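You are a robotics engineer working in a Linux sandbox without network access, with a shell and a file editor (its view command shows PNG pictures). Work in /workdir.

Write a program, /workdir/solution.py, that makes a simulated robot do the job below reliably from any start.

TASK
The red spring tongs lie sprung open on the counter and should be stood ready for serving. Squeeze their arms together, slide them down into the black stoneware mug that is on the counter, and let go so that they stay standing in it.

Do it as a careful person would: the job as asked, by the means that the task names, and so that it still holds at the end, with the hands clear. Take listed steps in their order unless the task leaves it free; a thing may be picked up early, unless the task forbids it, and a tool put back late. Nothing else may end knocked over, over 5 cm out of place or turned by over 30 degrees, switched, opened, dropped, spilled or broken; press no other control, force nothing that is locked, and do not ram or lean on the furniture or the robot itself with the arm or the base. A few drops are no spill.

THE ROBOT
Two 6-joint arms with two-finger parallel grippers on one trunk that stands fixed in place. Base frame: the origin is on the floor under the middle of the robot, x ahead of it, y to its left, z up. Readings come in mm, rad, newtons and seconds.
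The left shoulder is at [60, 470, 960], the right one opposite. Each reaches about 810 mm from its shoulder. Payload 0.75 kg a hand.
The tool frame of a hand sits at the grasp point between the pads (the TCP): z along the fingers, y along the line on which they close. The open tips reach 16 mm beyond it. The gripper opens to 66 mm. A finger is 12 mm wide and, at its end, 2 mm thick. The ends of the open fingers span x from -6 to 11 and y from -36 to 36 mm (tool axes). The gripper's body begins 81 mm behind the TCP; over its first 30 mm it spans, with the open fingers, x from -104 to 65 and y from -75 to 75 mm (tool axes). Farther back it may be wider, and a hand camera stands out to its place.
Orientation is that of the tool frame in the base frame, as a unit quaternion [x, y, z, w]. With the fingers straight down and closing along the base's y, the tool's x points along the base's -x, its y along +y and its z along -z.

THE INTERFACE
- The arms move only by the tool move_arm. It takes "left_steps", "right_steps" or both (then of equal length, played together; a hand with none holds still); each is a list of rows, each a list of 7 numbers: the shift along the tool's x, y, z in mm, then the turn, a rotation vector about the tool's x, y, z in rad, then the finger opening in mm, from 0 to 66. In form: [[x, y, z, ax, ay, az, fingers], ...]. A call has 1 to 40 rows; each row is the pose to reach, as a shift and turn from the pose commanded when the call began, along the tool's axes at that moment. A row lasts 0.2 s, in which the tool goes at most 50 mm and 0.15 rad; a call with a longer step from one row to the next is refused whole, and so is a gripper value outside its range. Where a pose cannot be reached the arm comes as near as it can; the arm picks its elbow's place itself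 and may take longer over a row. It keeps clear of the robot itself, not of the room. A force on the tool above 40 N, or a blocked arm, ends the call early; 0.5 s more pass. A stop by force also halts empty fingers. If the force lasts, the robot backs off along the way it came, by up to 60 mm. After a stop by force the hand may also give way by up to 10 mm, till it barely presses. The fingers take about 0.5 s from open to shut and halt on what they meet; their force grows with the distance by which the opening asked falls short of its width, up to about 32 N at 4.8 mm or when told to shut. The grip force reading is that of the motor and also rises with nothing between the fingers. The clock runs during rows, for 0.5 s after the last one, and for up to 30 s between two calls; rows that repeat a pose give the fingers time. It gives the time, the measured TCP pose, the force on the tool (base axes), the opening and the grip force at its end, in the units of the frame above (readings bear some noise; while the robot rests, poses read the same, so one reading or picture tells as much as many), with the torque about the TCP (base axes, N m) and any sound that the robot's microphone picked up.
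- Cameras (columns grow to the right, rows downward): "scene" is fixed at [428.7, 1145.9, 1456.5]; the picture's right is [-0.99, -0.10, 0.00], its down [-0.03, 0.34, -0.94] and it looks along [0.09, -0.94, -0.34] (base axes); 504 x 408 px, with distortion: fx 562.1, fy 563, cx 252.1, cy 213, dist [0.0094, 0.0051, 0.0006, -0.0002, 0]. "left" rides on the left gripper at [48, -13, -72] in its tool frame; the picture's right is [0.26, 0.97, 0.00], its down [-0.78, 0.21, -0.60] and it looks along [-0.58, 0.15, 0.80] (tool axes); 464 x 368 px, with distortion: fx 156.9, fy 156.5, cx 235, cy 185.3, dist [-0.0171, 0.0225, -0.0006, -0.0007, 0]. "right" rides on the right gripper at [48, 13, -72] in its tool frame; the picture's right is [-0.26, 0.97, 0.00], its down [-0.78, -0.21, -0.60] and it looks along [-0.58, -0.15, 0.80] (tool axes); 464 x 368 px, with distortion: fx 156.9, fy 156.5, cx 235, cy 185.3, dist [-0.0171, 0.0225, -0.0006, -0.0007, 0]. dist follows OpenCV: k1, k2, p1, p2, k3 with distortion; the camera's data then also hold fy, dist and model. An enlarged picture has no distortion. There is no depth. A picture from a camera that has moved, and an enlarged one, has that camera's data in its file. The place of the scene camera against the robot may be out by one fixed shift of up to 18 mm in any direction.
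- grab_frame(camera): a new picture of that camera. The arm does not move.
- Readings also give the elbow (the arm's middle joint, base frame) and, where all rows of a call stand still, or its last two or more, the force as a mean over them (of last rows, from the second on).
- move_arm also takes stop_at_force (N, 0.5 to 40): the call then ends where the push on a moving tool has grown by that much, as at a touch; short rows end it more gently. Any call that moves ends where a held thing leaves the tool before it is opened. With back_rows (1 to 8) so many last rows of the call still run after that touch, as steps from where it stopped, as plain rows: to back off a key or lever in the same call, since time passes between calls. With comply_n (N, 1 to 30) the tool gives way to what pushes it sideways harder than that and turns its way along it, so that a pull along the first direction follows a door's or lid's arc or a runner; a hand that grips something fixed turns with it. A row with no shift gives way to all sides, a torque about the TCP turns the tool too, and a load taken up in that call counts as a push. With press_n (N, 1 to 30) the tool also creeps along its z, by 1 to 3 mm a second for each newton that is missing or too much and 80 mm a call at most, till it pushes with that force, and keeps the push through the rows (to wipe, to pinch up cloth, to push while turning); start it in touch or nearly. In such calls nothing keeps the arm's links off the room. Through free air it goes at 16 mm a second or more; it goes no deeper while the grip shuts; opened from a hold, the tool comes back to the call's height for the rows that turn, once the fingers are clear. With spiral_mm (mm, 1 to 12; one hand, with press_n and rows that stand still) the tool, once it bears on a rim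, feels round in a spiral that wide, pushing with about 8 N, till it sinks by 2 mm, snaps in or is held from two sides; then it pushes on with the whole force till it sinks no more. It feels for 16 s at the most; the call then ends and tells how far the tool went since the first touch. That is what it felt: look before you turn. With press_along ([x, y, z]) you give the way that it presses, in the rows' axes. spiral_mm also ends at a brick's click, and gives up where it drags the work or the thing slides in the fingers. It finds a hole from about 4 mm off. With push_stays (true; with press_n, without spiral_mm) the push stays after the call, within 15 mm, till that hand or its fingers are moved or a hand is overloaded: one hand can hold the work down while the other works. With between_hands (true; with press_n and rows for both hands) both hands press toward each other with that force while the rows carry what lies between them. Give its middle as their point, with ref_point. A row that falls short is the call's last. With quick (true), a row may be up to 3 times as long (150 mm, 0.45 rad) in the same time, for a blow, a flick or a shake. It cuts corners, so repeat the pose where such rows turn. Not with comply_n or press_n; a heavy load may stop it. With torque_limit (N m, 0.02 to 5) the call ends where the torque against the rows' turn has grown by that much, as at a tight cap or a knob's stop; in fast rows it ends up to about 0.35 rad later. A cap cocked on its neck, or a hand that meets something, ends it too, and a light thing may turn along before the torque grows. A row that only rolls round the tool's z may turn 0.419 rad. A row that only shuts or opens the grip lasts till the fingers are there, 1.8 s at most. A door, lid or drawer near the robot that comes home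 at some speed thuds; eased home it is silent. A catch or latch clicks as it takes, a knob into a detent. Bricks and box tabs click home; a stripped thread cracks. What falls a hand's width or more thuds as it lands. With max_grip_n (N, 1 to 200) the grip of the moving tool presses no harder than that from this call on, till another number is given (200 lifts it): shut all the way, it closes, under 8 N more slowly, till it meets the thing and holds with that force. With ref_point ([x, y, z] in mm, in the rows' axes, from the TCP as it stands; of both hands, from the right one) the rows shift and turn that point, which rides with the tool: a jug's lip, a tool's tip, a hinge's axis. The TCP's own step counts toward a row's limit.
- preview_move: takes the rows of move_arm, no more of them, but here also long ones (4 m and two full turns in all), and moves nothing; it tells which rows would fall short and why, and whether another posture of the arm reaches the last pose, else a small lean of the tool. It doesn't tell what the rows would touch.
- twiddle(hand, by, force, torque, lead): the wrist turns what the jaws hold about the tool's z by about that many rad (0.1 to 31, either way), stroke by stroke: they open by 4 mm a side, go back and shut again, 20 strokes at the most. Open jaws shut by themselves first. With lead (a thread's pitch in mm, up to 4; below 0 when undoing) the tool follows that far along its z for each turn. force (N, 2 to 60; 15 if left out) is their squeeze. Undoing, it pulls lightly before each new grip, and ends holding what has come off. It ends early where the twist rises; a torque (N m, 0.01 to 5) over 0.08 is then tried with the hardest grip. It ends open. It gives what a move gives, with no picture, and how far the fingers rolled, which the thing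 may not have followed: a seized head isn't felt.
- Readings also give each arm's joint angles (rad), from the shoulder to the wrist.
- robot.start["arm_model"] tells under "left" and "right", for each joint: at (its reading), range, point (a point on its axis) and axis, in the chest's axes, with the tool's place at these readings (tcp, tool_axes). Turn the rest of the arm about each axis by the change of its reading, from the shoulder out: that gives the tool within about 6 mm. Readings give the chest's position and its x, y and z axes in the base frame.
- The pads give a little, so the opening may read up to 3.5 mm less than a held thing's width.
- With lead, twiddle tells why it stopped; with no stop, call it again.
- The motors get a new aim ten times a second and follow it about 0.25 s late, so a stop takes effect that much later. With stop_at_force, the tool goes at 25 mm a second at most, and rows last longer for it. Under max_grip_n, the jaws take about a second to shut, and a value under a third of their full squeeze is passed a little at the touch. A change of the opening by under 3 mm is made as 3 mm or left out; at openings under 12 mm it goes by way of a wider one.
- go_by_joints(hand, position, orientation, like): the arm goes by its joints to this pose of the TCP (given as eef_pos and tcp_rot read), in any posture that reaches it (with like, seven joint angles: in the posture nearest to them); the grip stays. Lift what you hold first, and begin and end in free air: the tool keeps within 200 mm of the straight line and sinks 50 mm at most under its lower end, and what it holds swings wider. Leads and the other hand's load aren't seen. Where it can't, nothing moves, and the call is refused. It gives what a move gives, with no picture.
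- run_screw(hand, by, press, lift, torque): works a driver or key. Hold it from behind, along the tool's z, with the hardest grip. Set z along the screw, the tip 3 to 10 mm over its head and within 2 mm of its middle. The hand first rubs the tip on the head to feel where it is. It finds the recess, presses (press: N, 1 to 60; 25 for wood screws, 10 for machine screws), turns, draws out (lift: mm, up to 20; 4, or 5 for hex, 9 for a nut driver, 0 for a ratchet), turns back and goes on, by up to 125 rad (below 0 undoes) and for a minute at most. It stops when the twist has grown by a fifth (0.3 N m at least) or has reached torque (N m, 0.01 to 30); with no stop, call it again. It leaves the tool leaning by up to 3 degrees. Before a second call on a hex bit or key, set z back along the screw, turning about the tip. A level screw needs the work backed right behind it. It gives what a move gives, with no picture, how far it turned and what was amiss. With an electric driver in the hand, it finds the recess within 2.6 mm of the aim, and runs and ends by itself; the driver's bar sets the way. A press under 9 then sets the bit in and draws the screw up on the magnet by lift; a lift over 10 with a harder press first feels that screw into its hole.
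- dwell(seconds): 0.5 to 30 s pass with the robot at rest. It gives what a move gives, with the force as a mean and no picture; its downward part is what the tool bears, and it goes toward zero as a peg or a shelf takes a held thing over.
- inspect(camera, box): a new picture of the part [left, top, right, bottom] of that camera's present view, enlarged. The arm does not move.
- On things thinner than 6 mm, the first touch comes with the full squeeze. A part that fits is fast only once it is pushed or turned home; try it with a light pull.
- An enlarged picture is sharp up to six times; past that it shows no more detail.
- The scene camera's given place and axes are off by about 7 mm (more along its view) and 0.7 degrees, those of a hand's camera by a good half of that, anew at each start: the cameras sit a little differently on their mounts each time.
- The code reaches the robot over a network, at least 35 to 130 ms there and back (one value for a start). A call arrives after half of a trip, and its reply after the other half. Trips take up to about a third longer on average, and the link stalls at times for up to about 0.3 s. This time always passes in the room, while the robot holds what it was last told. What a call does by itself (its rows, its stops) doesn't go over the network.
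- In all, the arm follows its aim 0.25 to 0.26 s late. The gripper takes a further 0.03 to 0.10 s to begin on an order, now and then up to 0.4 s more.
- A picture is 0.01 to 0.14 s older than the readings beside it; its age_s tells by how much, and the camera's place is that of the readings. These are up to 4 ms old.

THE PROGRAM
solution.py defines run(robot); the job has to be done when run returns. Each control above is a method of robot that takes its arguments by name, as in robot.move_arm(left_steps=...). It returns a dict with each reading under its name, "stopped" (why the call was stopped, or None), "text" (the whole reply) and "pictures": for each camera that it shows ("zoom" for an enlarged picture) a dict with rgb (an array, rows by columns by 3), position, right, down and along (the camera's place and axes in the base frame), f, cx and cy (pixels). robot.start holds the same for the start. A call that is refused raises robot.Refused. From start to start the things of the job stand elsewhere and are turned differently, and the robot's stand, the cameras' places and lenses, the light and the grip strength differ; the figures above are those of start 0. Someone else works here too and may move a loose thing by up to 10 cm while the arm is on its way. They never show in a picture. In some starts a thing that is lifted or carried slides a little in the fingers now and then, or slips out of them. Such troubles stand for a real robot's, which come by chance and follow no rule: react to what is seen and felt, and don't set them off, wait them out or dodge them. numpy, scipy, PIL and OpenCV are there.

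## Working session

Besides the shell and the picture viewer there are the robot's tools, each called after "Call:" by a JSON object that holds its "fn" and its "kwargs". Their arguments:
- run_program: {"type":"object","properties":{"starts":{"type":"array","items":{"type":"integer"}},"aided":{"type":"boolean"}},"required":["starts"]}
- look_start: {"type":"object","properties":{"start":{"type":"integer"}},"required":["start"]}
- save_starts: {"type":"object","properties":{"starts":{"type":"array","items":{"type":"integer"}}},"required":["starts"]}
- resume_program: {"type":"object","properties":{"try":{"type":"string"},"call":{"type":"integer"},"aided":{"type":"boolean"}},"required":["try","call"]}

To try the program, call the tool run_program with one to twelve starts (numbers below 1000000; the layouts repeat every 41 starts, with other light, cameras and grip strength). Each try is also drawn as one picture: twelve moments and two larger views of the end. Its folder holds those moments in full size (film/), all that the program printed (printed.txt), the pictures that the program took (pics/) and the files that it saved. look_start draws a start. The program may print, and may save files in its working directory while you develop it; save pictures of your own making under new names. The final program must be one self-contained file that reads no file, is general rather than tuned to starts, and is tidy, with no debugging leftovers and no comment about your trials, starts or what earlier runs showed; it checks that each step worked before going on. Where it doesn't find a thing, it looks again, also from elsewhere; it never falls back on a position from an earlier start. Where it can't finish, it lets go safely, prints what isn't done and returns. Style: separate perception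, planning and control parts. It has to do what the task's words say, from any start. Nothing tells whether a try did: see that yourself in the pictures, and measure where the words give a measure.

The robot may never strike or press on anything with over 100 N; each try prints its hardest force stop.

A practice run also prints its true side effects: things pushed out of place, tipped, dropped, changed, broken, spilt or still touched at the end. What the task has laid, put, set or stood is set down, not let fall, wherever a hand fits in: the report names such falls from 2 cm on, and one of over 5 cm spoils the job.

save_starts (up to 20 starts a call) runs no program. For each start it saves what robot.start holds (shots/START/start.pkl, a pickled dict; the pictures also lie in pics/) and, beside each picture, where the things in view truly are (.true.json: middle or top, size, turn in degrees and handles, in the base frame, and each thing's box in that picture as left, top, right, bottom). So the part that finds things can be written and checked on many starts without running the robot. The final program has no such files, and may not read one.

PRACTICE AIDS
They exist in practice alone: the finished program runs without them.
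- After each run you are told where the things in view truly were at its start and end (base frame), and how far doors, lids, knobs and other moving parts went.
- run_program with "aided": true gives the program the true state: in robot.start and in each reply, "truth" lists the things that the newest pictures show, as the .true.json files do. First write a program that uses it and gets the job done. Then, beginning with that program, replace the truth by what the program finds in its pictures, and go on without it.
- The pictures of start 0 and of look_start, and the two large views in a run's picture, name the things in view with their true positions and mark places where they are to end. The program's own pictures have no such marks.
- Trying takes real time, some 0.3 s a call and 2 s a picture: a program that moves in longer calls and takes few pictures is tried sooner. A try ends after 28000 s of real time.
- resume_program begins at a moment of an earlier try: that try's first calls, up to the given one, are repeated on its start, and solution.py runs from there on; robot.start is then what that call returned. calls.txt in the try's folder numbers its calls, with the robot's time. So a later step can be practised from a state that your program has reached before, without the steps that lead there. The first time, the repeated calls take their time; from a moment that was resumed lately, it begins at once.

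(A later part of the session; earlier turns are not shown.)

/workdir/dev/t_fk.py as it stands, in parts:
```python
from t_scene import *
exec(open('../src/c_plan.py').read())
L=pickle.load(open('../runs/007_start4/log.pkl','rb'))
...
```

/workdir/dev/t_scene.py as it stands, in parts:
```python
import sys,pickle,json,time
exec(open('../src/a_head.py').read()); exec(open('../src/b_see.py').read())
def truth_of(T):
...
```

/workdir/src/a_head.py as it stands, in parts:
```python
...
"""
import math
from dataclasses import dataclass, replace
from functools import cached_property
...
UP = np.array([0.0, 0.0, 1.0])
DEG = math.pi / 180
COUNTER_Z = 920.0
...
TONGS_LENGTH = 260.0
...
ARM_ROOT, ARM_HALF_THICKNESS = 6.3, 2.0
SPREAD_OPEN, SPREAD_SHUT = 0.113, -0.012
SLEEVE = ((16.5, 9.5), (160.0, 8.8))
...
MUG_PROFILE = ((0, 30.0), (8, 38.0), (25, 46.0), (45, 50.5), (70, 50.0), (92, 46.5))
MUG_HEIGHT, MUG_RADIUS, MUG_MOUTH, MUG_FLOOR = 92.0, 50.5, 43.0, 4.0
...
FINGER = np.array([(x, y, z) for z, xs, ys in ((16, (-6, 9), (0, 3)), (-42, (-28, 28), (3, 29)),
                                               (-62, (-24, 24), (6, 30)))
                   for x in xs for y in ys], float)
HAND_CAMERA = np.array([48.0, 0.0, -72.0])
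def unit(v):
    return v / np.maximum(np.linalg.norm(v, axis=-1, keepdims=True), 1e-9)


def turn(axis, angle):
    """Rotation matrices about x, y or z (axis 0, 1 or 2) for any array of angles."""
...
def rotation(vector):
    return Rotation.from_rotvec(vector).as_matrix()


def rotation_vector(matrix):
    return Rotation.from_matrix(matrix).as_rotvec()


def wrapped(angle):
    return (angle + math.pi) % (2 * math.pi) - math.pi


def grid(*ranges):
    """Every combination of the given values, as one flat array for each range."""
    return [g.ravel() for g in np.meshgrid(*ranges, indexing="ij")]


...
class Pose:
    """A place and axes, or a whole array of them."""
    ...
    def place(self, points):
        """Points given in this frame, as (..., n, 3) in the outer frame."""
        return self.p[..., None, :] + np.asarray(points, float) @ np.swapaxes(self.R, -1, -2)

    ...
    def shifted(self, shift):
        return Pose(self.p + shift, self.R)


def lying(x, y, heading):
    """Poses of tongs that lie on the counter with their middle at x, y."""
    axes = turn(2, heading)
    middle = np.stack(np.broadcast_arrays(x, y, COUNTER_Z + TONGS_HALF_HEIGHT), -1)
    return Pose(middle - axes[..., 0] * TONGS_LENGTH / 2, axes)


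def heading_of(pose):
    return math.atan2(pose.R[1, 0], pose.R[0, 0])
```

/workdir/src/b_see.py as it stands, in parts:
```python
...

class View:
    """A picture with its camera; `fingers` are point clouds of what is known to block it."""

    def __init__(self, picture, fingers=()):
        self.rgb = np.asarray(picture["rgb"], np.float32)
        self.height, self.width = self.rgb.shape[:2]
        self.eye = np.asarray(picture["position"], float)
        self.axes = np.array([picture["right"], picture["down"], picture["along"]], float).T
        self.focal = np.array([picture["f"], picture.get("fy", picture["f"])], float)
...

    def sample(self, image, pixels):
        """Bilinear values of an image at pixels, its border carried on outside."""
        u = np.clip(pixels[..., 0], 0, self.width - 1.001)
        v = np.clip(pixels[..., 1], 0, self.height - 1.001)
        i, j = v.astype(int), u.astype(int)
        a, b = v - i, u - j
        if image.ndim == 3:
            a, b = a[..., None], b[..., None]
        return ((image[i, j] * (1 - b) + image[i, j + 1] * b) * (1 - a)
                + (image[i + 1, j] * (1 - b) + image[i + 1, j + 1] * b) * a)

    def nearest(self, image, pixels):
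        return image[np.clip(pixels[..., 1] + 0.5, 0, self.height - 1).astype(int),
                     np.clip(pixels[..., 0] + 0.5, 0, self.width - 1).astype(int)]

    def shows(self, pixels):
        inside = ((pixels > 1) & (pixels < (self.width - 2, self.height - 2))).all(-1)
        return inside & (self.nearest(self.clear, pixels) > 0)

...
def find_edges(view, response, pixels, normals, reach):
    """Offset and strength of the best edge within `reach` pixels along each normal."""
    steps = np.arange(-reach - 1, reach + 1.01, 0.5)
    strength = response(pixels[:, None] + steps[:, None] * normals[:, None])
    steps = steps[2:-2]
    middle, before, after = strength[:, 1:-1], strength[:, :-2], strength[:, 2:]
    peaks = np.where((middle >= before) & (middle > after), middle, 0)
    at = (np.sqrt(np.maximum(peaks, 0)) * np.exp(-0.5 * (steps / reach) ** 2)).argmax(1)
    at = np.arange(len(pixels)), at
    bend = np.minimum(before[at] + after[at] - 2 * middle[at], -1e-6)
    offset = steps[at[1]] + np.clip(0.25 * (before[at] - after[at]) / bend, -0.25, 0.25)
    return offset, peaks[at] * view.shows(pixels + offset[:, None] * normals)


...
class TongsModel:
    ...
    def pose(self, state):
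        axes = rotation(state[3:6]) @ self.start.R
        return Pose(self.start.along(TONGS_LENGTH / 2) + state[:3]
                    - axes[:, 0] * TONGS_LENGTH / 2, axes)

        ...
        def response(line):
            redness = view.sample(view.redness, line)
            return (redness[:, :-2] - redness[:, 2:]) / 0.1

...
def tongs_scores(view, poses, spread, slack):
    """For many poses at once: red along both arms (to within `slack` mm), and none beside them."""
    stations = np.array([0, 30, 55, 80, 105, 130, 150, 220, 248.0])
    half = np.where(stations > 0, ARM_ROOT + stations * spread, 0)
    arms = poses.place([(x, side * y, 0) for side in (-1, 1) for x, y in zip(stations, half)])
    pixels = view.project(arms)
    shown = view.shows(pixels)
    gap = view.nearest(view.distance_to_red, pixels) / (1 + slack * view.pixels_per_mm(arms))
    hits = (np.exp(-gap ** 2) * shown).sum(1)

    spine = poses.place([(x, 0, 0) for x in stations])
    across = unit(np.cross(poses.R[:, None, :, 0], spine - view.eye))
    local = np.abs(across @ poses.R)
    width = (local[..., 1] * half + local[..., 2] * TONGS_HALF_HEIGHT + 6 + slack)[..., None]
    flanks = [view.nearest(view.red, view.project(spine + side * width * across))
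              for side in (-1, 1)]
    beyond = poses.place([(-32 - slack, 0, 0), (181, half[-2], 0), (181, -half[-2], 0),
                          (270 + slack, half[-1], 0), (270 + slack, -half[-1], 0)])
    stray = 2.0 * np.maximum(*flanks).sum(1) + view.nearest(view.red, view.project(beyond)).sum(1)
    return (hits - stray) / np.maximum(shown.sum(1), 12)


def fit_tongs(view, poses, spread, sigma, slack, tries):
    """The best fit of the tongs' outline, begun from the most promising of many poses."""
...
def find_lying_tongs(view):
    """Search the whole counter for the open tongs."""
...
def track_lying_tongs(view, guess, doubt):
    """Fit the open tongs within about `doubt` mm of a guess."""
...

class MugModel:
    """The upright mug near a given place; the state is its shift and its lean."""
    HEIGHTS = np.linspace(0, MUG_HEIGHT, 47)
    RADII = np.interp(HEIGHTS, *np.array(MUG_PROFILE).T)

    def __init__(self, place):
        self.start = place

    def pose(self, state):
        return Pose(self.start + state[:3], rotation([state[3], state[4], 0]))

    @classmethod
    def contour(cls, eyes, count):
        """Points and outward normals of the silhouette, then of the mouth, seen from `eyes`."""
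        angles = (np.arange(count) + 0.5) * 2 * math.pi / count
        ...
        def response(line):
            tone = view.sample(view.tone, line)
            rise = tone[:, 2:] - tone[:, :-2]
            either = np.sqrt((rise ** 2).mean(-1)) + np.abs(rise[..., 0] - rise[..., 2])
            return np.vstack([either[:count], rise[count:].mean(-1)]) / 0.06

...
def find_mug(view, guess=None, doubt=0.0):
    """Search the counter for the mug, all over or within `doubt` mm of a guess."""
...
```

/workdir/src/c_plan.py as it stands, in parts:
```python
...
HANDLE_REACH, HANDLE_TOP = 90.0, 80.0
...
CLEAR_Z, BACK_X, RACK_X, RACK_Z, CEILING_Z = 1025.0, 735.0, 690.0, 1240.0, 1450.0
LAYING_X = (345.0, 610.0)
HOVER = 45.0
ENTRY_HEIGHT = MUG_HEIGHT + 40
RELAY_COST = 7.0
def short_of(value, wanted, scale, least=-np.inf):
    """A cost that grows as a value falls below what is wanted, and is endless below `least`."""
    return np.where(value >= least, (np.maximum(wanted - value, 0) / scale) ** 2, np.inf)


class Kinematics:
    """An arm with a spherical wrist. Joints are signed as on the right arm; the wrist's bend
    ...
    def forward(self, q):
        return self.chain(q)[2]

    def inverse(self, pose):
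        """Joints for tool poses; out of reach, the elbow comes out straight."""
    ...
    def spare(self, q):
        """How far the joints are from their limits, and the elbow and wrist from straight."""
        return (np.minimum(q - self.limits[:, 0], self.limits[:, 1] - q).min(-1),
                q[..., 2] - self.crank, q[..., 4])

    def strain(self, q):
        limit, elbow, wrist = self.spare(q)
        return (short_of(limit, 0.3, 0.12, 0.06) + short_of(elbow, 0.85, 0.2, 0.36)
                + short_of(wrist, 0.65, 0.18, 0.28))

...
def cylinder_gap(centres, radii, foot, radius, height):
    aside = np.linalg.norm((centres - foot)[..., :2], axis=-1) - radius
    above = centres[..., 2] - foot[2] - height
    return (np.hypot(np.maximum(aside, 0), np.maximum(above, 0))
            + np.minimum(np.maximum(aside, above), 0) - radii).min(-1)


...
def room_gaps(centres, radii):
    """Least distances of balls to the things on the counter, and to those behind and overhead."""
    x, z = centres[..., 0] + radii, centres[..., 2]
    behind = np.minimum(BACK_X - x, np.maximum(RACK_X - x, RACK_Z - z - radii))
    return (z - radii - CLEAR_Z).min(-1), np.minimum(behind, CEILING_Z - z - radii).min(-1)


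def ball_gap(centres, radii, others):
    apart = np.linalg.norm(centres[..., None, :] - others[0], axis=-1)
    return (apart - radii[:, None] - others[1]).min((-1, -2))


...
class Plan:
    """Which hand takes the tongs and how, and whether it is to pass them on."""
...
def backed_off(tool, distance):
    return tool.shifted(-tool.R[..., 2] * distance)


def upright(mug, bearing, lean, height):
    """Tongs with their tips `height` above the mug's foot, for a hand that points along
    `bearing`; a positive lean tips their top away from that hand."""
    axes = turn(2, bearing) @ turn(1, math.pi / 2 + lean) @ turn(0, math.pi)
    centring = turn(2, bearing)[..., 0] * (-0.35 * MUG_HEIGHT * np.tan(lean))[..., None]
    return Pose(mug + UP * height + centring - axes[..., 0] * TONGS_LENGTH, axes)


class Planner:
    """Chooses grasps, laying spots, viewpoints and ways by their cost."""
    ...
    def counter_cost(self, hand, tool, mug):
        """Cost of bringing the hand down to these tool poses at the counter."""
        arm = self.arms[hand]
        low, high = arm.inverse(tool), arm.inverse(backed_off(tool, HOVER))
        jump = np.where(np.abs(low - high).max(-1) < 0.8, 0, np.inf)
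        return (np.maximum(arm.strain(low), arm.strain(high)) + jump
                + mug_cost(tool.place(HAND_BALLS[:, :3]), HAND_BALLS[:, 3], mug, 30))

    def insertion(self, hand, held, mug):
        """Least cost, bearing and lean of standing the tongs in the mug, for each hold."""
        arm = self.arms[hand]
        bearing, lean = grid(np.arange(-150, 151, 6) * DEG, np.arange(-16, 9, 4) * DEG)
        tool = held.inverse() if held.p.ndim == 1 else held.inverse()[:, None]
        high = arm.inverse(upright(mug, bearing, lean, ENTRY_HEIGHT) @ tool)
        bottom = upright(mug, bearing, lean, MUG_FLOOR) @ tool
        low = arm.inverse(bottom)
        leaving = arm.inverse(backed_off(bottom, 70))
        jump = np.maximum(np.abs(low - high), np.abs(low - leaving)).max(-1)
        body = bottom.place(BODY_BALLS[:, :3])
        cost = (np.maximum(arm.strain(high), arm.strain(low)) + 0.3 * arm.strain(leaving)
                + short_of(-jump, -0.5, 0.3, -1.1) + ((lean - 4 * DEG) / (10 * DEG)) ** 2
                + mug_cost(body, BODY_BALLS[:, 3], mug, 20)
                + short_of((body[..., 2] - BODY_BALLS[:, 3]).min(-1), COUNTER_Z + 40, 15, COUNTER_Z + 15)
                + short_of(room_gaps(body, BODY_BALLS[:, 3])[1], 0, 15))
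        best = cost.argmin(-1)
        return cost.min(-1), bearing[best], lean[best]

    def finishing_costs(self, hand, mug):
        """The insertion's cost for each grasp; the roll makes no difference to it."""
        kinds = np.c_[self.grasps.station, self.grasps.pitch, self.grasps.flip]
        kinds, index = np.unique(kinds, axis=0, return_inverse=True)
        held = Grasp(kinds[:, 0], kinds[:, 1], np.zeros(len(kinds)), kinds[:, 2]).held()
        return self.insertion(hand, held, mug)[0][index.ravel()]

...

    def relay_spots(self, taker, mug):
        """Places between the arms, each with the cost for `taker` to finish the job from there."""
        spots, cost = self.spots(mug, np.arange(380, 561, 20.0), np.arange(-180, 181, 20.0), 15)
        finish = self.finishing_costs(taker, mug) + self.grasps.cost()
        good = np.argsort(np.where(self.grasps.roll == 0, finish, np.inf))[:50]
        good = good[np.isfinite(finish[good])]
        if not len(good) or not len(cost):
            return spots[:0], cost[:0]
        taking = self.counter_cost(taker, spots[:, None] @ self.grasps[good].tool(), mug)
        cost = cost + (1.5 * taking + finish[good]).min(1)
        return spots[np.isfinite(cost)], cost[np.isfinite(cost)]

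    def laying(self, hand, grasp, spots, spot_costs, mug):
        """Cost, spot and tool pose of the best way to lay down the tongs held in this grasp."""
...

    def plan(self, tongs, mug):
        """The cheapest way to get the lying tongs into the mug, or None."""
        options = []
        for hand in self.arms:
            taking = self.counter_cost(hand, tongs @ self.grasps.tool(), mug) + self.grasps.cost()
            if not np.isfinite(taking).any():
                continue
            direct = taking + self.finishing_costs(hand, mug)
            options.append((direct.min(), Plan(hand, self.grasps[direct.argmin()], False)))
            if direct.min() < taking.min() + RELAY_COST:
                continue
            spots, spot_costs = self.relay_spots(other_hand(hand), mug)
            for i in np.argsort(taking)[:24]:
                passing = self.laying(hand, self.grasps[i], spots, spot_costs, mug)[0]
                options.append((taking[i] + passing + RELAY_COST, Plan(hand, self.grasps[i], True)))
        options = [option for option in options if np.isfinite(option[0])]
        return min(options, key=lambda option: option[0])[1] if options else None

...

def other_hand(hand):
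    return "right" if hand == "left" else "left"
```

```bash
cd /workdir/src; python3 - <<'E'
s=open('b_see.py').read()
old=s[s.index('class View:'):s.index('    def sample(self, image, pixels):')]
new='''class Camera:
    """The place and lens of the camera that took a picture."""

    def __init__(self, picture):
        self.height, self.width = picture["rgb"].shape[:2]
        self.eye = np.asarray(picture["position"], float)
        self.axes = np.array([picture["right"], picture["down"], picture["along"]], float).T
        self.focal = np.array([picture["f"], picture.get("fy", picture["f"])], float)
        self.centre = np.array([picture["cx"], picture["cy"]], float)
        self.lens = np.asarray(picture["dist"], float) if "dist" in picture else np.zeros(5)

    def moved(self, motion):
        camera = copy.copy(self)
        camera.eye, camera.axes = motion.place([self.eye])[0], motion.R @ self.axes
        return camera

    def project(self, points):
        """Pixels of points; those far outside the lens's field land far outside the picture."""
        local = (points - self.eye) @ self.axes
        depth = np.maximum(local[..., 2], 1e-3)
        x, y = local[..., 0] / depth, local[..., 1] / depth
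        k1, k2, p1, p2, k3 = self.lens
        outside = x * x + y * y > 6
        r2 = np.minimum(x * x + y * y, 3.6)
        radial = 1 + r2 * (k1 + r2 * (k2 + r2 * k3))
        bent = np.stack([x * radial + 2 * p1 * x * y + p2 * (r2 + 2 * x * x),
                         y * radial + 2 * p2 * x * y + p1 * (r2 + 2 * y * y)], -1)
        return np.where(outside[..., None], -1e4, bent * self.focal + self.centre)

    def rays(self, pixels):
        matrix = np.array([[self.focal[0], 0, self.centre[0]], [0, self.focal[1], self.centre[1]],
                           [0, 0, 1]])
        flat = cv2.undistortPoints(np.asarray(pixels, float).reshape(-1, 1, 2), matrix, self.lens)
        return np.c_[flat[:, 0], np.ones(len(flat))] @ self.axes.T

    def pixels_per_mm(self, points):
        return self.focal[0] / np.maximum((points - self.eye) @ self.axes[:, 2], 20)

    def box(self, points, margin):
        """The part of the picture that shows points with `margin` mm round them, or None."""
        pixels = self.project(points)
        border = margin * self.pixels_per_mm(points)[:, None]
        size = (self.width, self.height)
        low = np.clip((pixels - border).min(0), 0, size)
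        high = np.clip((pixels + border).max(0), 0, size)
        return [int(v) for v in (*low, *high)] if (high - low).min() > 12 else None


class View(Camera):
    """A picture with its camera; `fingers` are the corners of what is known to block it."""

    def __init__(self, picture, fingers=()):
        super().__init__(picture)
        self.rgb = np.asarray(picture["rgb"], np.float32)
        self.clear = np.ones((self.height, self.width), np.float32)
        for corners in fingers:
            self.block(corners)

    def block(self, corners):
        share = np.linspace(0, 1, 9)[:, None, None, None]
        cloud = (corners[:, None] * share + corners[None] * (1 - share)).reshape(-1, 3)
        pixels = self.project(cloud)
        pixels = pixels[np.abs(pixels).max(1) < 5000]
        if len(pixels) > 2:
            cv2.fillConvexPoly(self.clear, cv2.convexHull(pixels.astype(np.int32)), 0)

    def block_broad_red(self, width):
        """Leave out red things more than `width` pixels across: the tongs don't show against them."""
        small = np.ones((5, 5), np.uint8)
        depth = cv2.distanceTransform(cv2.morphologyEx(self.red, cv2.MORPH_CLOSE, small), cv2.DIST_L2, 3)
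        cores = (depth > width / 2).astype(np.uint8)
        if cores.any():
            self.clear[cv2.distanceTransform(1 - cores, cv2.DIST_L2, 3) < width / 2 + 4] = 0

'''
s=s.replace(old,new)
s=s.replace('''    return offset, peaks[at] * view.shows(pixels + offset[:, None] * normals)
''','''    found = pixels + offset[:, None] * normals
    along = np.array([-1.5, 0, 1.5])[:, None] * (normals[:, ::-1] * (1, -1))[:, None]
    skew = np.maximum(response(found[:, None] + along), response(found[:, None] - along))[:, 0] / 3
    return offset, peaks[at] * view.shows(found) * (skew < 0.5 * peaks[at])
''')
s=s.replace('''    flanks = [view.nearest(view.red, view.project(spine + side * width * across))
              for side in (-1, 1)]''','''    red = view.red * view.clear
    flanks = [view.nearest(red, view.project(spine + side * width * across)) for side in (-1, 1)]''')
s=s.replace("view.nearest(view.red, view.project(beyond))","view.nearest(red, view.project(beyond))")
s=s.replace('''class MugModel:''','''def track_held_tongs(view, guess, doubt):
    """Fit the squeezed tongs near a guess; they may have swung between the pads."""
    view.block_broad_red(44 * view.pixels_per_mm(guess.along(TONGS_LENGTH / 2)))
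    middle = guess.along(TONGS_LENGTH / 2)
    sight = unit(middle - view.eye)
    side = unit(np.cross(sight, guess.R[:, 0]))
    steps = np.arange(-doubt, doubt + 1, 6.0)
    a, b, c, swing = grid(steps, steps, np.array([-0.5, 0, 0.5]) * doubt, np.arange(-20, 21, 4) * DEG)
    axes = rotation(swing[:, None] * sight) @ guess.R
    middles = middle + np.c_[a, b, c] @ np.array([side, np.cross(side, sight), sight])
    poses = Pose(middles - axes[..., 0] * TONGS_LENGTH / 2, axes)
    sigma = (20, 20, 20, 4 * DEG, 4 * DEG, 4 * DEG, 0.004)
    return fit_tongs(view, poses, SPREAD_SHUT, sigma, 4, 4)


def find_standing_tongs(view, mug):
    """Fit open tongs that stand in the mug, leaning any way."""
    view.block_broad_red(60 * view.pixels_per_mm(mug.p + UP * TONGS_LENGTH / 2))
    view.block(mug.place(MugModel.CORNERS))
    way, lean, foot, roll = grid(np.arange(0, 360, 8) * DEG, np.arange(0, 41, 3) * DEG, [0, 12, 24],
                                 np.arange(0, 180, 30) * DEG)
    axes = turn(2, way) @ turn(1, math.pi / 2 + lean) @ turn(0, roll)
    tips = UP * (MUG_FLOOR + 4) - turn(2, way)[..., 0] * foot[:, None]
    poses = mug @ Pose(tips - axes[..., 0] * TONGS_LENGTH, axes)
    sigma = (8, 8, 8, 4 * DEG, 4 * DEG, 15 * DEG, 0.02)
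    return fit_tongs(view, poses, SPREAD_STANDING, sigma, 5, 6)


class MugModel:''')
s=s.replace('''    RADII = np.interp(HEIGHTS, *np.array(MUG_PROFILE).T)
''','''    RADII = np.interp(HEIGHTS, *np.array(MUG_PROFILE).T)
    CORNERS = np.array([(r * math.cos(a), r * math.sin(a), z) for z, r in MUG_PROFILE[::2] + MUG_PROFILE[-1:]
                        for a in np.arange(8) * 45 * DEG])
''')
open('b_see.py','w').write(s)

s=open('a_head.py').read()
s=s.replace('import math\n','import copy\nimport math\n')
s=s.replace('SPREAD_OPEN, SPREAD_SHUT = 0.113, -0.012','SPREAD_OPEN, SPREAD_STANDING, SPREAD_SHUT = 0.113, 0.1, -0.012')
open('a_head.py','w').write(s)

s=open('c_plan.py').read()
old=s[s.index('    def plan(self, tongs, mug):'):s.index('def other_hand(hand):')]
new='''    def plan(self, tongs, mug, joints):
        """The cheapest way to get the lying tongs into the mug from these joints, or None."""
        options = []
        for hand, arm in self.arms.items():
            tools = tongs @ self.grasps.tool()
            taking = (self.counter_cost(hand, tools, mug) + self.grasps.cost()
                      + np.abs(arm.inverse(tools) - joints[hand]).max(-1))
            if not np.isfinite(taking).any():
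                continue
            direct = taking + self.finishing_costs(hand, mug)
            options.append((direct.min(), Plan(hand, self.grasps[direct.argmin()], False)))
            if direct.min() < taking.min() + RELAY_COST:
                continue
            spots, spot_costs = self.relay_spots(other_hand(hand), mug)
            for i in np.argsort(taking)[:24]:
                passing = self.laying(hand, self.grasps[i], spots, spot_costs, mug)[0]
                options.append((taking[i] + passing + RELAY_COST, Plan(hand, self.grasps[i], True)))
        options = [option for option in options if np.isfinite(option[0])]
        return min(options, key=lambda option: option[0])[1] if options else None

    def lifted(self, hand, tool, rise, mug, held=None):
        """The tool lifted by about `rise`, and drawn in as far as the arm's reach asks."""
        arm = self.arms[hand]
        up, back = grid(rise * np.array([1, 0.8, 0.6, 0.4, 0.1]), [0, 20, 45, 75])
        shifts = up[:, None] * UP + back[:, None] * unit((arm.shoulder - tool.p) * (1, 1, 0))
        q = arm.inverse(tool.shifted(shifts[:, None] * np.linspace(0, 1, 4)[:, None]))
        jump = np.abs(np.diff(q, axis=1)).max((1, 2))
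        gap = cylinder_gap(*arm.balls(q[:, 1:], held), mug, HANDLE_REACH, MUG_HEIGHT).min(1)
        cost = (np.minimum(arm.strain(q[:, -1]), 100) + short_of(-jump, -0.15, 0.1)
                + short_of(up, rise, 15) + back / 25 + short_of(gap, 10, 10))
        return tool.shifted(shifts[cost.argmin()])

    def leaving(self, hand, tool, mug):
        """Where to draw the open hand back to, in the plane in which the tongs can lean."""
        arm = self.arms[hand]
        back = unit(np.cross(UP, tool.R[:, 1]))
        back *= -np.sign(back @ tool.R[:, 2])
        slope, length = grid(np.arange(10, 81, 10) * DEG, np.arange(60, 221, 20.0))
        shifts = length[:, None] * (np.cos(slope)[:, None] * back + np.sin(slope)[:, None] * UP)
        q = arm.inverse(tool.shifted(shifts[:, None] * np.linspace(0, 1, 7)[:, None]))
        jump = np.abs(np.diff(q, axis=1)).max((1, 2))
        centres, radii = arm.balls(q[:, -1])
        cost = (np.minimum(arm.strain(q[:, 1:]).max(1), 100) + short_of(-jump, -0.2, 0.1)
                + short_of(ball_gap(centres, radii, standing_room(mug)), 10, 8)
                + short_of(room_gaps(centres, radii)[1], 0, 15) + length / 100
                + ((slope - 25 * DEG) / (30 * DEG)) ** 2)
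        return tool.shifted(shifts[cost.argmin()])

    def viewpoint(self, hand, target, distance, slope, bearings, others):
        """Joints that show the target clear of the fingers and of `others`, or None.

        The camera looks down by about `slope`, and along one of the bearings if it can."""
        arm = self.arms[hand]
        bearing, dip, far = grid(np.arange(-180, 180, 6) * DEG, slope + np.array([-12, 0, 12]) * DEG,
                                 distance * np.array([0.85, 1, 1.2, 1.45, 1.75]))
        sight = turn(2, bearing) @ turn(1, math.pi / 2 + dip)
        axes = sight @ turn(1, 14 * DEG) @ turn(0, -6 * DEG * arm.signs[0])
        line = sight[..., 2] * far[:, None]
        q = arm.inverse(Pose(target - line - axes @ HAND_CAMERA, axes))
        centres, radii = arm.balls(q)
        low, behind = room_gaps(centres, radii)
        swing = np.abs(wrapped(bearing[:, None] - bearings)).min(1)
        in_sight = target - line[:, None] * np.linspace(0.3, 1, 8)[:, None]
        cost = (arm.strain(q) + (swing / (25 * DEG)) ** 2 + ((dip - slope) / (12 * DEG)) ** 2
                + 6 * np.abs(far / distance - 1) + short_of(low, 30, 15, 0) + short_of(behind, 30, 15, 0)
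                + short_of(ball_gap(centres, radii, others), 80, 20, 35)
                + short_of(ball_gap(in_sight, np.zeros(8), others), 30, 12))
        return q[cost.argmin()] if np.isfinite(cost.min()) else None

    def parking(self, hand):
        arm = self.arms[hand]
        return arm.inverse(Pose(arm.shoulder + (270, 0, 210), turn(1, 165 * DEG)))

    def way_cost(self, hand, ways, held, mug, others):
        arm = self.arms[hand]
        centres, radii = arm.balls(ways, held)
        low, behind = room_gaps(centres, radii)
        limit, elbow, wrist = arm.spare(ways)
        tool = arm.forward(ways)
        cost = (short_of(low, 10, 15) + short_of(low, COUNTER_Z + 40 - CLEAR_Z, 3) + short_of(behind, 10, 10)
                + short_of(ball_gap(centres, radii, others), 60, 8)
                + short_of(limit, 0.1, 0.01) + short_of(elbow, 0.5, 0.05) + short_of(wrist, 0.35, 0.03)
                + short_of(np.linalg.norm((tool.p - arm.shoulder)[..., :2], axis=-1), 230, 15))
        if mug is not None:
            cost += short_of(cylinder_gap(centres, radii, mug, HANDLE_REACH, MUG_HEIGHT), 30, 5)
        if held is not None:
            cost += short_of(tool.p[..., 0], LAYING_X[0] + 90, 30)
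        length = np.linalg.norm(np.diff(tool.p, axis=1), axis=-1).sum(1)
        return cost.mean(1) + length / 300 + 5 * (np.diff(ways, axis=1) ** 2).sum((1, 2))

    def way(self, hand, start, goal, held, mug, others):
        """Joint waypoints from start to goal, bent by a random search to keep clear of things."""
        t = np.linspace(0, 1, 25)[:, None]
        shapes = np.hstack([np.sin(k * math.pi * t) for k in (1, 2, 3)])
        straight = start + (goal - start) * t
        bend = np.zeros((3, 6))
        scatter = np.outer([1, 0.5, 0.25], [0.2, 0.25, 0.3, 0.3, 0.25, 0.3])
        random = np.random.default_rng(0)
        for _ in range(12):
            bends = np.concatenate([[bend], bend + scatter * random.normal(size=(120, 3, 6))])
            order = self.way_cost(hand, straight + shapes @ bends, held, mug, others).argsort()
            bend, scatter = bends[order[:14]].mean(0), 0.3 * scatter + 0.7 * bends[order[:14]].std(0)
        return straight + shapes @ bends[order[0]]


def standing_room(mug):
    """Balls round all the room that tongs standing in the mug may take."""
    heights = np.array([90, 140, 190, 230.0])
    return mug + heights[:, None] * UP, 18 + heights * 0.42


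def joined(*groups):
    """Several groups of balls as one."""
    return tuple(np.concatenate(parts) for parts in zip(*groups))


'''
s=s.replace(old,new)
s=s.replace('''    def insertion(self, hand, held, mug):
        """Least cost, bearing and lean of standing the tongs in the mug, for each hold."""
        arm = self.arms[hand]
        bearing, lean = grid(np.arange(-150, 151, 6) * DEG, np.arange(-16, 9, 4) * DEG)
''','''    def insertion(self, hand, held, mug, bearings=np.arange(-150, 151, 6) * DEG):
        """Least cost, bearing and lean of standing the tongs in the mug, for each hold."""
        arm = self.arms[hand]
        bearing, lean = grid(bearings, np.arange(-16, 9, 4) * DEG)
''')
s=s.replace('''def ball_gap(centres, radii, others):
    apart = np.linalg.norm(centres[..., None, :] - others[0], axis=-1)
    return (apart - radii[:, None] - others[1]).min((-1, -2))''','''def ball_gap(centres, radii, others):
    """Least distance between two groups of balls; the first may be a whole array of groups."""
    squares = ((centres ** 2).sum(-1)[..., None] - 2 * centres @ others[0].T + (others[0] ** 2).sum(-1))
    return ((np.sqrt(np.maximum(squares, 0)) - others[1]).min(-1) - radii).min(-1)''')
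open('c_plan.py','w').write(s)

s=open('a_head.py').read()
s=s.replace('''        return Pose(self.p + shift, self.R)
''','''        place = self.p + shift
        return Pose(place, np.broadcast_to(self.R, place.shape + (3,)))
''')
open('a_head.py','w').write(s)
E
cat > d_control.py <<'E'
# ======================================================================================
# Control
# ======================================================================================

HANDS = ("left", "right")
OPEN = 66.0
SQUEEZED = (6.0, 22.0)
# A joint trails its command by its play, and hangs below it by its sag.
PLAY = np.array([3, 15, 7, 3.5, 4.5, 3]) * 1e-3
SAG = np.array([0, 20, 9, 0, 1, 0]) * 1e-3


class Setback(Exception):
    """A step did not work out; the job goes on from a fresh look."""


class Rig:
    """The robot with its latest readings, its arms and its cameras."""

    def __init__(self, robot):
        self.robot, self.reading = robot, robot.start
        self.arms = {hand: Arm(self, hand, robot.start["arm_model"][hand]) for hand in HANDS}
        self.cameras = {name: Camera(picture) for name, picture in robot.start["pictures"].items()}
        for hand, arm in self.arms.items():
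            self.cameras[hand] = self.cameras[hand].moved(arm.tool.inverse())

    def move(self, hand, rows):
        """Play rows; gives the reason if they were stopped."""
        try:
            self.reading = self.robot.move_arm(**{hand + "_steps": rows})
        except self.robot.Refused as refusal:
            raise Setback(f"a move was refused ({refusal})") from refusal
        return self.reading["stopped"]

    def look(self, name, around=None, margin=0.0):
        """A new picture; given points, an enlarged one of them and `margin` mm round them."""
        camera, fingers = self.cameras[name], []
        if name in self.arms:
            camera, fingers = camera.moved(self.arms[name].tool), self.arms[name].fingers()
        box = None if around is None else camera.box(np.asarray(around), margin)
        if box is None:
            return View(self.robot.grab_frame(camera=name)["pictures"][name], fingers)
        return View(self.robot.inspect(camera=name, box=box)["pictures"]["zoom"], fingers)


class Arm:
    """Moves one arm along paths of joints, leading each joint by its play and sag."""

    def __init__(self, rig, hand, model):
        self.rig, self.hand = rig, hand
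        self.kinematics = Kinematics(model, np.array(rig.reading["chest position"], float))
        self.lead = np.zeros(6)
        self.opening = OPEN
        self.held = None

    @property
    def joints(self):
        return self.kinematics.joints(self.rig.reading[self.hand + "_joint angles"])

    @property
    def tool(self):
        return Pose(np.array(self.rig.reading[self.hand + "_eef_pos"], float),
                    Rotation.from_quat(self.rig.reading[self.hand + "_tcp_rot"]).as_matrix())

    @property
    def gap(self):
        return self.rig.reading[self.hand + "_finger_gap"]

    @property
    def squeezing(self):
        return SQUEEZED[0] < self.gap < SQUEEZED[1]

    def fingers(self):
        return [self.tool.place((FINGER + (0, self.gap / 2, 0)) * (1, side, 1)) for side in (-1, 1)]

    def balls(self):
        return self.kinematics.balls(self.joints, self.held)

    def follow(self, path, pace=25.0):
        """Go through joint waypoints at `pace` mm a row. Friction alone can cause a force stop,
        so the first one is answered by going on more slowly."""
        for pace in (pace, pace / 2):
            stopped = self._play(path, pace)
            if self.held is not None and not self.squeezing:
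                raise Setback("the tongs slipped out of the fingers")
            if not stopped:
                return
            path = path[np.abs(path - self.joints).max(1).argmin():]
        raise Setback(f"the {self.hand} arm was stopped ({stopped})")

    def line(self, goal, pace=25.0, within=None):
        """Go straight to a tool pose; given `within`, make up once for a miss beyond it."""
        start = self.tool
        spin = rotation_vector(start.R.T @ goal.R)
        count = int(max(np.linalg.norm(goal.p - start.p) / 10, np.linalg.norm(spin) / 0.05)) + 1
        share = np.linspace(0, 1, count + 1)[1:, None]
        path = self.kinematics.inverse(Pose(start.p + share * (goal.p - start.p),
                                            start.R @ rotation(share * spin)))
        if np.abs(np.diff(np.vstack([self.joints, path]), axis=0)).max() > 1:
            raise Setback(f"the {self.hand} arm has no straight way there")
        self.follow(path, pace)
        if within is not None and np.linalg.norm(self.tool.p - goal.p) > within:
            self.line(goal, pace)

    def grip(self, opening, rows):
        """Open or shut the fingers evenly over so many rows, and give them time to get there."""
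        openings = [*np.linspace(self.gap, opening, rows + 1)[1:], opening, opening, opening]
        self.opening = opening
        self.rig.move(self.hand, [[0.0] * 6 + [float(np.clip(o, 0, OPEN))] for o in openings])

    def _commands(self, path):
        """The joints to command now and all along a path, in fine steps."""
        corners = np.vstack([self.joints, path])
        commands = [corners[0] + self.lead - SAG]
        for a, b in zip(corners, corners[1:]):
            count = int(np.abs(b - a).max() / 0.01) + 1
            for i in range(1, count + 1):
                self.lead = np.clip(self.lead + 3 * (b - a) / count, -PLAY, PLAY)
                commands.append(a + (b - a) * i / count + self.lead - SAG)
        return np.array(commands)

    def _play(self, path, pace):
        commands = self._commands(path)
        poses = self.kinematics.forward(commands)
        steps = poses[:-1].inverse() @ poses[1:]
        rows = np.maximum(np.linalg.norm(steps.p, axis=1), 330 * np.linalg.norm(
            rotation_vector(steps.R), axis=1)) / pace
        rows = np.r_[0, np.cumsum(rows + 1e-6)]
        marks = np.r_[np.linspace(0, rows[-1], math.ceil(rows[-1]) + 1), rows[-1], rows[-1]]
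        poses = self.kinematics.forward(np.stack([np.interp(marks, rows, c) for c in commands.T], 1))
        for first in range(0, len(marks) - 1, 40):
            steps = poses[first].inverse() @ poses[first + 1:first + 41]
            stopped = self.rig.move(self.hand, np.c_[
                steps.p, rotation_vector(steps.R), np.full(len(steps.p), self.opening)].tolist())
            if stopped:
                return stopped
        return None
E
cat > e_job.py <<'E'
# ======================================================================================
# The job
# ======================================================================================

ROUNDS = 8
TONGS_HINT, TONGS_SURE = 0.3, 0.5
MUG_HINT, MUG_SURE = 0.45, 0.65
SURVEY = ((520, 170), (520, -120), (520, 380), (520, -330), (700, 50))


class Unfinished(Exception):
    """The job cannot be done."""


def on_counter(mug):
    return np.r_[mug.p[:2], COUNTER_Z]


def ends_of(tongs):
    return tongs.place([(-20, 0, 0), (TONGS_LENGTH, 0, 0)])


class Job:
    def __init__(self, robot):
        self.rig = Rig(robot)
        self.arms = self.rig.arms
        self.planner = Planner({hand: arm.kinematics for hand, arm in self.arms.items()})
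        self.mug = None
        self.grasp = None
        self.in_mug = False

    def do(self):
        for _ in range(ROUNDS):
            try:
                if self.round():
                    return
            except Setback as setback:
                print(f"Starting over: {setback}.")
                self.recover()
        raise Unfinished("no attempt succeeded")

    def round(self):
        """Take the tongs and either pass them on or stand them in the mug; True when they stand."""
        self.locate_mug()
        if self.in_mug and self.stands():
            return True
        self.in_mug = False
        plan = self.pick(self.locate_tongs())
        arm = self.arms[plan.hand]
        if plan.relay:
            self.lay_down(arm)
            return False
        self.stand(arm)
        return self.stands()

    # ---- Getting about

    def obstacles(self, arm):
        other = self.arms[other_hand(arm.hand)].balls()
        return joined(other, standing_room(self.mug)) if self.in_mug else other

    def travel(self, arm, joints):
        if np.abs(joints - arm.joints).max() > 0.05:
            arm.follow(self.planner.way(arm.hand, arm.joints, joints, arm.held, self.mug,
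                                        self.obstacles(arm)))

    def travel_over(self, arm, tool):
        """Travel to well above a tool pose at the counter."""
        above = self.planner.lifted(arm.hand, backed_off(tool, HOVER), 75, self.mug, arm.held)
        self.travel(arm, arm.kinematics.inverse(above))

    def rise(self, arm):
        if arm.tool.p[2] < CLEAR_Z:
            arm.line(self.planner.lifted(arm.hand, arm.tool, COUNTER_Z + 125 - arm.tool.p[2],
                                         self.mug, arm.held))

    def park(self, arm):
        self.travel(arm, self.planner.parking(arm.hand))

    def aim(self, arm, target, distance, slope, bearings=None):
        """Turn a hand's camera on a target; False if the arm has no place to do so from."""
        if bearings is None:
            towards = target - arm.kinematics.shoulder
            bearings = np.array([math.atan2(towards[1], towards[0])])
        joints = self.planner.viewpoint(arm.hand, target, distance, slope, bearings, self.obstacles(arm))
        if joints is not None:
            self.travel(arm, joints)
        return joints is not None

    # ---- Finding things

    def cameras(self):
        """Camera after camera to look with: first from where they are, then from elsewhere."""
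        yield from ("scene", *HANDS)
        for arm in self.arms.values():
            self.park(arm)
        yield "scene"
        for x, y in SURVEY:
            arm = self.arms["left" if y > 0 else "right"]
            self.park(self.arms[other_hand(arm.hand)])
            if self.aim(arm, np.array([x, y, COUNTER_Z]), 380, 55 * DEG):
                yield arm.hand

    def locate_mug(self):
        for name in self.cameras():
            seen = find_mug(self.rig.look(name))
            if seen.match > MUG_HINT:
                seen = find_mug(self.rig.look(name, [seen.pose.p + UP * 45], 110), seen.pose.p, 50)
            if seen.match > MUG_SURE:
                self.mug = on_counter(seen.pose)
                return
        raise Unfinished("the mug was not found")

    def locate_tongs(self):
        for name in self.cameras():
            seen = find_lying_tongs(self.rig.look(name))
            if seen.match > TONGS_HINT:
                seen = find_lying_tongs(self.rig.look(name, ends_of(seen.pose), 70))
            if seen.match > TONGS_SURE:
                return lying(*seen.pose.along(TONGS_LENGTH / 2)[:2], heading_of(seen.pose))
        raise Unfinished("the tongs were not found lying on the counter")

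    def stands(self):
        """Whether any camera shows the tongs standing in the mug."""
        around = self.mug + np.outer([0, TONGS_LENGTH], UP)
        for name in self.cameras():
            view = self.rig.look(name, around, 90)
            mug = find_mug(view, self.mug, 70)
            if mug.match > MUG_HINT and find_standing_tongs(view, mug.pose).match > TONGS_SURE:
                return True
        return False

    # ---- Taking the tongs and laying them down

    def plan(self, tongs):
        plan = self.planner.plan(tongs, self.mug, {hand: arm.joints for hand, arm in self.arms.items()})
        if plan is None:
            raise Unfinished("no arm reaches both the tongs and the mug")
        return plan

    def approach(self, tongs):
        """Bring a hand over the tongs until its own camera's view bears out the plan."""
        plan = self.plan(tongs)
        for _ in range(4):
            arm = self.arms[plan.hand]
            self.park(self.arms[other_hand(plan.hand)])
            aimed = tongs @ plan.grasp.tool()
            self.travel_over(arm, aimed)
            seen = find_lying_tongs(self.rig.look(plan.hand))
            if seen.match < TONGS_SURE:
                raise Setback("the tongs were not under the hand")
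            tongs, plan = seen.pose, self.plan(seen.pose)
            change = aimed.inverse() @ tongs @ plan.grasp.tool()
            if (plan.hand == arm.hand and np.linalg.norm(change.p) < 40
                    and np.linalg.norm(rotation_vector(change.R)) < 20 * DEG):
                return plan, tongs
        raise Setback("no steady view of the tongs")

    def pick(self, tongs):
        """Lower the open fingers round both arms, looking on the way, then squeeze and lift."""
        plan, tongs = self.approach(tongs)
        arm, heights = self.arms[plan.hand], [HOVER, 20, 0]
        for _ in range(8):
            arm.line(backed_off(tongs @ plan.grasp.tool(), heights[0]), pace=15)
            seen = track_lying_tongs(self.rig.look(plan.hand), tongs, 20)
            if seen.match < TONGS_SURE:
                raise Setback("the tongs moved away from under the hand")
            tongs = seen.pose
            miss = np.abs((tongs.inverse() @ arm.tool).p - backed_off(plan.grasp.tool(), heights[0]).p)
            if (miss < (15, 6, 5 + heights[0] / 4)).all():
                heights.pop(0)
            if not heights:
                break
        else:
            raise Setback("the fingers did not settle round the tongs")
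        arm.grip(0, rows=5)
        if not arm.squeezing:
            raise Setback("the fingers did not close on both arms of the tongs")
        self.grasp, arm.held = plan.grasp, plan.grasp.held()
        self.rise(arm)
        return plan

    def lay_down(self, arm):
        """Lay the tongs where the other hand can take them, or else on any free spot."""
        self.park(self.arms[other_hand(arm.hand)])
        for spots, costs in (self.planner.relay_spots(other_hand(arm.hand), self.mug),
                             self.planner.free_spots(self.mug)):
            cost, _, tool = self.planner.laying(arm.hand, self.grasp, spots, costs, self.mug)
            if np.isfinite(cost):
                break
        else:
            raise Unfinished("there is no free spot to lay the tongs down")
        self.travel_over(arm, tool)
        arm.line(backed_off(tool, HOVER))
        arm.line(tool.shifted(-4 * UP), pace=10, within=4)
        self.let_go(arm)
        arm.line(backed_off(arm.tool, HOVER))
        self.rise(arm)
        self.park(arm)

    def let_go(self, arm):
        arm.held = None
        arm.grip(OPEN, rows=10)
        if arm.gap < OPEN - 6:
            arm.grip(OPEN, rows=1)

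    # ---- Standing them in the mug

    def stand(self, arm):
        watcher = self.arms[other_hand(arm.hand)]
        cost, bearing, lean = self.planner.insertion(arm.hand, arm.held, self.mug)
        if not np.isfinite(cost):
            raise Setback("this hand does not reach the mug")
        entry = upright(self.mug, bearing, lean, ENTRY_HEIGHT)
        self.travel(arm, arm.kinematics.inverse(entry @ arm.held.inverse()))
        self.aim(watcher, self.mug + UP * 150, 320, 32 * DEG, bearing + np.array([-90, 90]) * DEG)
        heights = [ENTRY_HEIGHT, MUG_HEIGHT + 12, MUG_HEIGHT - 20, 30]
        held = self.watch(arm, watcher.hand)
        for _ in range(12):
            goal = upright(self.mug, bearing, lean, heights[0])
            arm.line(goal @ held.inverse(), pace=12)
            held = self.watch(arm, watcher.hand)
            miss = (arm.tool @ held).along(TONGS_LENGTH) - goal.along(TONGS_LENGTH)
            if np.linalg.norm(miss[:2]) < 10:
                heights.pop(0)
            if not heights:
                break
        else:
            raise Setback("the tips did not settle over the mug")
        arm.line(upright(self.mug, bearing, lean, MUG_FLOOR) @ held.inverse(), pace=8, within=4)
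        self.let_go(arm)
        self.in_mug = True
        arm.line(self.planner.leaving(arm.hand, arm.tool, self.mug), pace=15)

    def watch(self, arm, watcher):
        """The hold that puts the tongs, by the arm's readings, where they are seen against the mug."""
        felt = arm.tool @ arm.held
        tips = felt.along(TONGS_LENGTH)
        view = self.rig.look(watcher, [self.mug + UP * 20, felt.p], 70)
        mug = find_mug(view, self.mug, 70)
        if mug.match < MUG_HINT:
            raise Setback("the mug was not seen under the tongs")
        if tips[2] < self.mug[2] + MUG_HEIGHT:
            view.block(mug.pose.place(MugModel.CORNERS))
        tongs = track_held_tongs(view, felt.shifted(mug.pose.p - self.mug), 48)
        if tongs.match < TONGS_HINT:
            raise Setback("the tongs were not seen over the mug")
        seen = mug.pose.inverse() @ tongs.pose
        shift = self.mug + seen.along(TONGS_LENGTH) - tips
        axes = felt.R @ turn(1, -math.asin(seen.R[:, 0] @ felt.R[:, 2]))
        return arm.tool.inverse() @ Pose(tips + shift - axes[:, 0] * TONGS_LENGTH, axes)

    # ---- Getting out of trouble

    def recover(self):
        """Get the tongs back on the counter and both hands clear."""
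        for arm in self.arms.values():
            if arm.held is not None and arm.squeezing:
                self.lay_down(arm)
            else:
                if arm.opening < OPEN:
                    self.let_go(arm)
                self.rise(arm)
        for arm in self.arms.values():
            self.park(arm)


def run(robot):
    job = Job(robot)
    try:
        job.do()
        for arm in job.arms.values():
            job.park(arm)
        print("Done: the tongs stand in the mug.")
    except (Unfinished, Setback) as reason:
        print(f"Not done: the tongs do not stand in the mug, because {reason}.")
E
python3 - <<'E'
s=open('c_plan.py').read()
s=s.replace('''    def relay_spots(self, taker, mug):''','''    def free_spots(self, mug):
        return self.spots(mug, np.arange(380, 561, 30.0), np.arange(-240, 361, 30.0), 15)

    def relay_spots(self, taker, mug):''')
open('c_plan.py','w').write(s)
E
cat > ../dev/footer.py <<'E'


# ---------------- dev only ----------------
import pickle, time, traceback
_LOG=[]; _EV=[]
class _Proxy:
    def __init__(s,r): s._r=r; s.start=r.start; s.Refused=r.Refused; _LOG.append(('start',{},r.start))
    def __getattr__(s,n):
        def f(**k):
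            o=getattr(s._r,n)(**k); _LOG.append((n,k,o))
            if o.get('stopped'): _say('STOP',o['stopped'][:150])
            return o
        return f
def _say(*a): _EV.append(' '.join([f'[{len(_LOG)-1}]']+[str(x) for x in a]))
def _truth():
    T={}
    for n,k,o in _LOG:
        for t in o.get('truth',[]) or []: T[t['name']]=t
    return T
def _wrap(name):
    fn=globals()[name]
    def g(view,*a):
        t0=time.process_time(); r=fn(view,*a); T=_truth(); e=''
        _LOG[-1][2].setdefault('fits',[]).append((name,[(x.p,x.R) if isinstance(x,Pose) else x for x in a],None if r.pose is None else (r.pose.p,r.pose.R),r.match,r.spread))
        if r.pose is not None:
            if 'mug' in name:
                e=f'{r.pose.p.round()} lean {np.round(r.pose.R[:2,2]/DEG)}'
                if 'fat mug' in T: e+=f" err {(r.pose.p-T['fat mug']['top']+[0,0,4]).round()}"
            else:
                e=f'{r.pose.along(93.5).round()} dir {r.pose.R[:,0].round(2)} sp {r.spread:.3f}'
                if 'handles' in T.get('tongs',{}): e+=f" err {(r.pose.along(93.5)-T['tongs']['handles'][0]).round()}"
        _say(name,_LOG[-1][1].get('camera'),_LOG[-1][0][:4],f'{r.match:.2f}',e,f'{time.process_time()-t0:.1f}s')
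        return r
    globals()[name]=g
for _n in ('find_mug','find_lying_tongs','track_lying_tongs','track_held_tongs','find_standing_tongs'): _wrap(_n)
def _wrapm(cls,name,fmt):
    fn=getattr(cls,name)
    def g(s,*a,**k):
        r=fn(s,*a,**k); _say(name,fmt(s,r,*a,**k)); return r
    setattr(cls,name,g)
_wrapm(Job,'plan',lambda s,p,*a:f'{p.hand} s{p.grasp.station:.0f} p{p.grasp.pitch/DEG:.0f} r{p.grasp.roll/DEG:.0f} f{p.grasp.flip/3:.0f} relay {p.relay}')
_wrapm(Arm,'follow',lambda s,r,path,*a,**k:f"{s.hand} {s.tool.p.round()} err {(s.tool.p-s.kinematics.forward(path[-1]).p).round(1)} q {s.joints.round(1)} F{np.linalg.norm(s.rig.reading[s.hand+'_force']):.0f} gap {s.gap} t{s.rig.reading['clock']}")
_wrapm(Arm,'grip',lambda s,r,*a,**k:f"{s.hand} gap {s.gap} {s.rig.reading[s.hand+'_gripper_force']}")
def _true_tips():
    T=_truth()
    if 'tongs' not in T or 'fat mug' not in T: return ''
    t=T['tongs']; h=np.array(t['handles'][0]); c=np.array(t['centre'],float); y=np.radians(t['yaw']); a=np.radians(t['tilt'])
    tips=h+166.5*np.array([np.cos(y)*np.cos(a),np.sin(y)*np.cos(a),-np.sin(a)])
    return f"true {(tips-T['fat mug']['top']+[0,0,4]).round()} tilt {t['tilt']}"
_wrapm(Job,'watch',lambda s,h,arm,*a,**k:f"tips {((arm.tool@h).along(260)-s.mug).round()} felt {((arm.tool@arm.held).along(260)-s.mug).round()} {_true_tips()}")
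_run=run
def run(robot):
    try: _run(_Proxy(robot))
    except Exception: _say(traceback.format_exc()); print(traceback.format_exc()[-600:])
    finally:
        open('events.txt','w').write('\n'.join(_EV)+'\n')
        pickle.dump(_LOG,open('log.pkl','wb'))
E
cat > ../build.sh <<'E'
#!/bin/bash
cd /workdir
python3 - "$1" <<'P'
import sys,glob
t='\n\n'.join(open(f).read().rstrip('\n')+'\n' for f in sorted(glob.glob('src/?_*.py')))
open('dev/prog.py','w').write(t)
open('solution.py','w').write(t if sys.argv[1]=='final' else t+open('dev/footer.py').read())
P
python3 -c "import ast;ast.parse(open('/workdir/solution.py').read())" && wc -l solution.py
E
chmod +x ../build.sh; ../build.sh dev
```

```text
1427 solution.py
```

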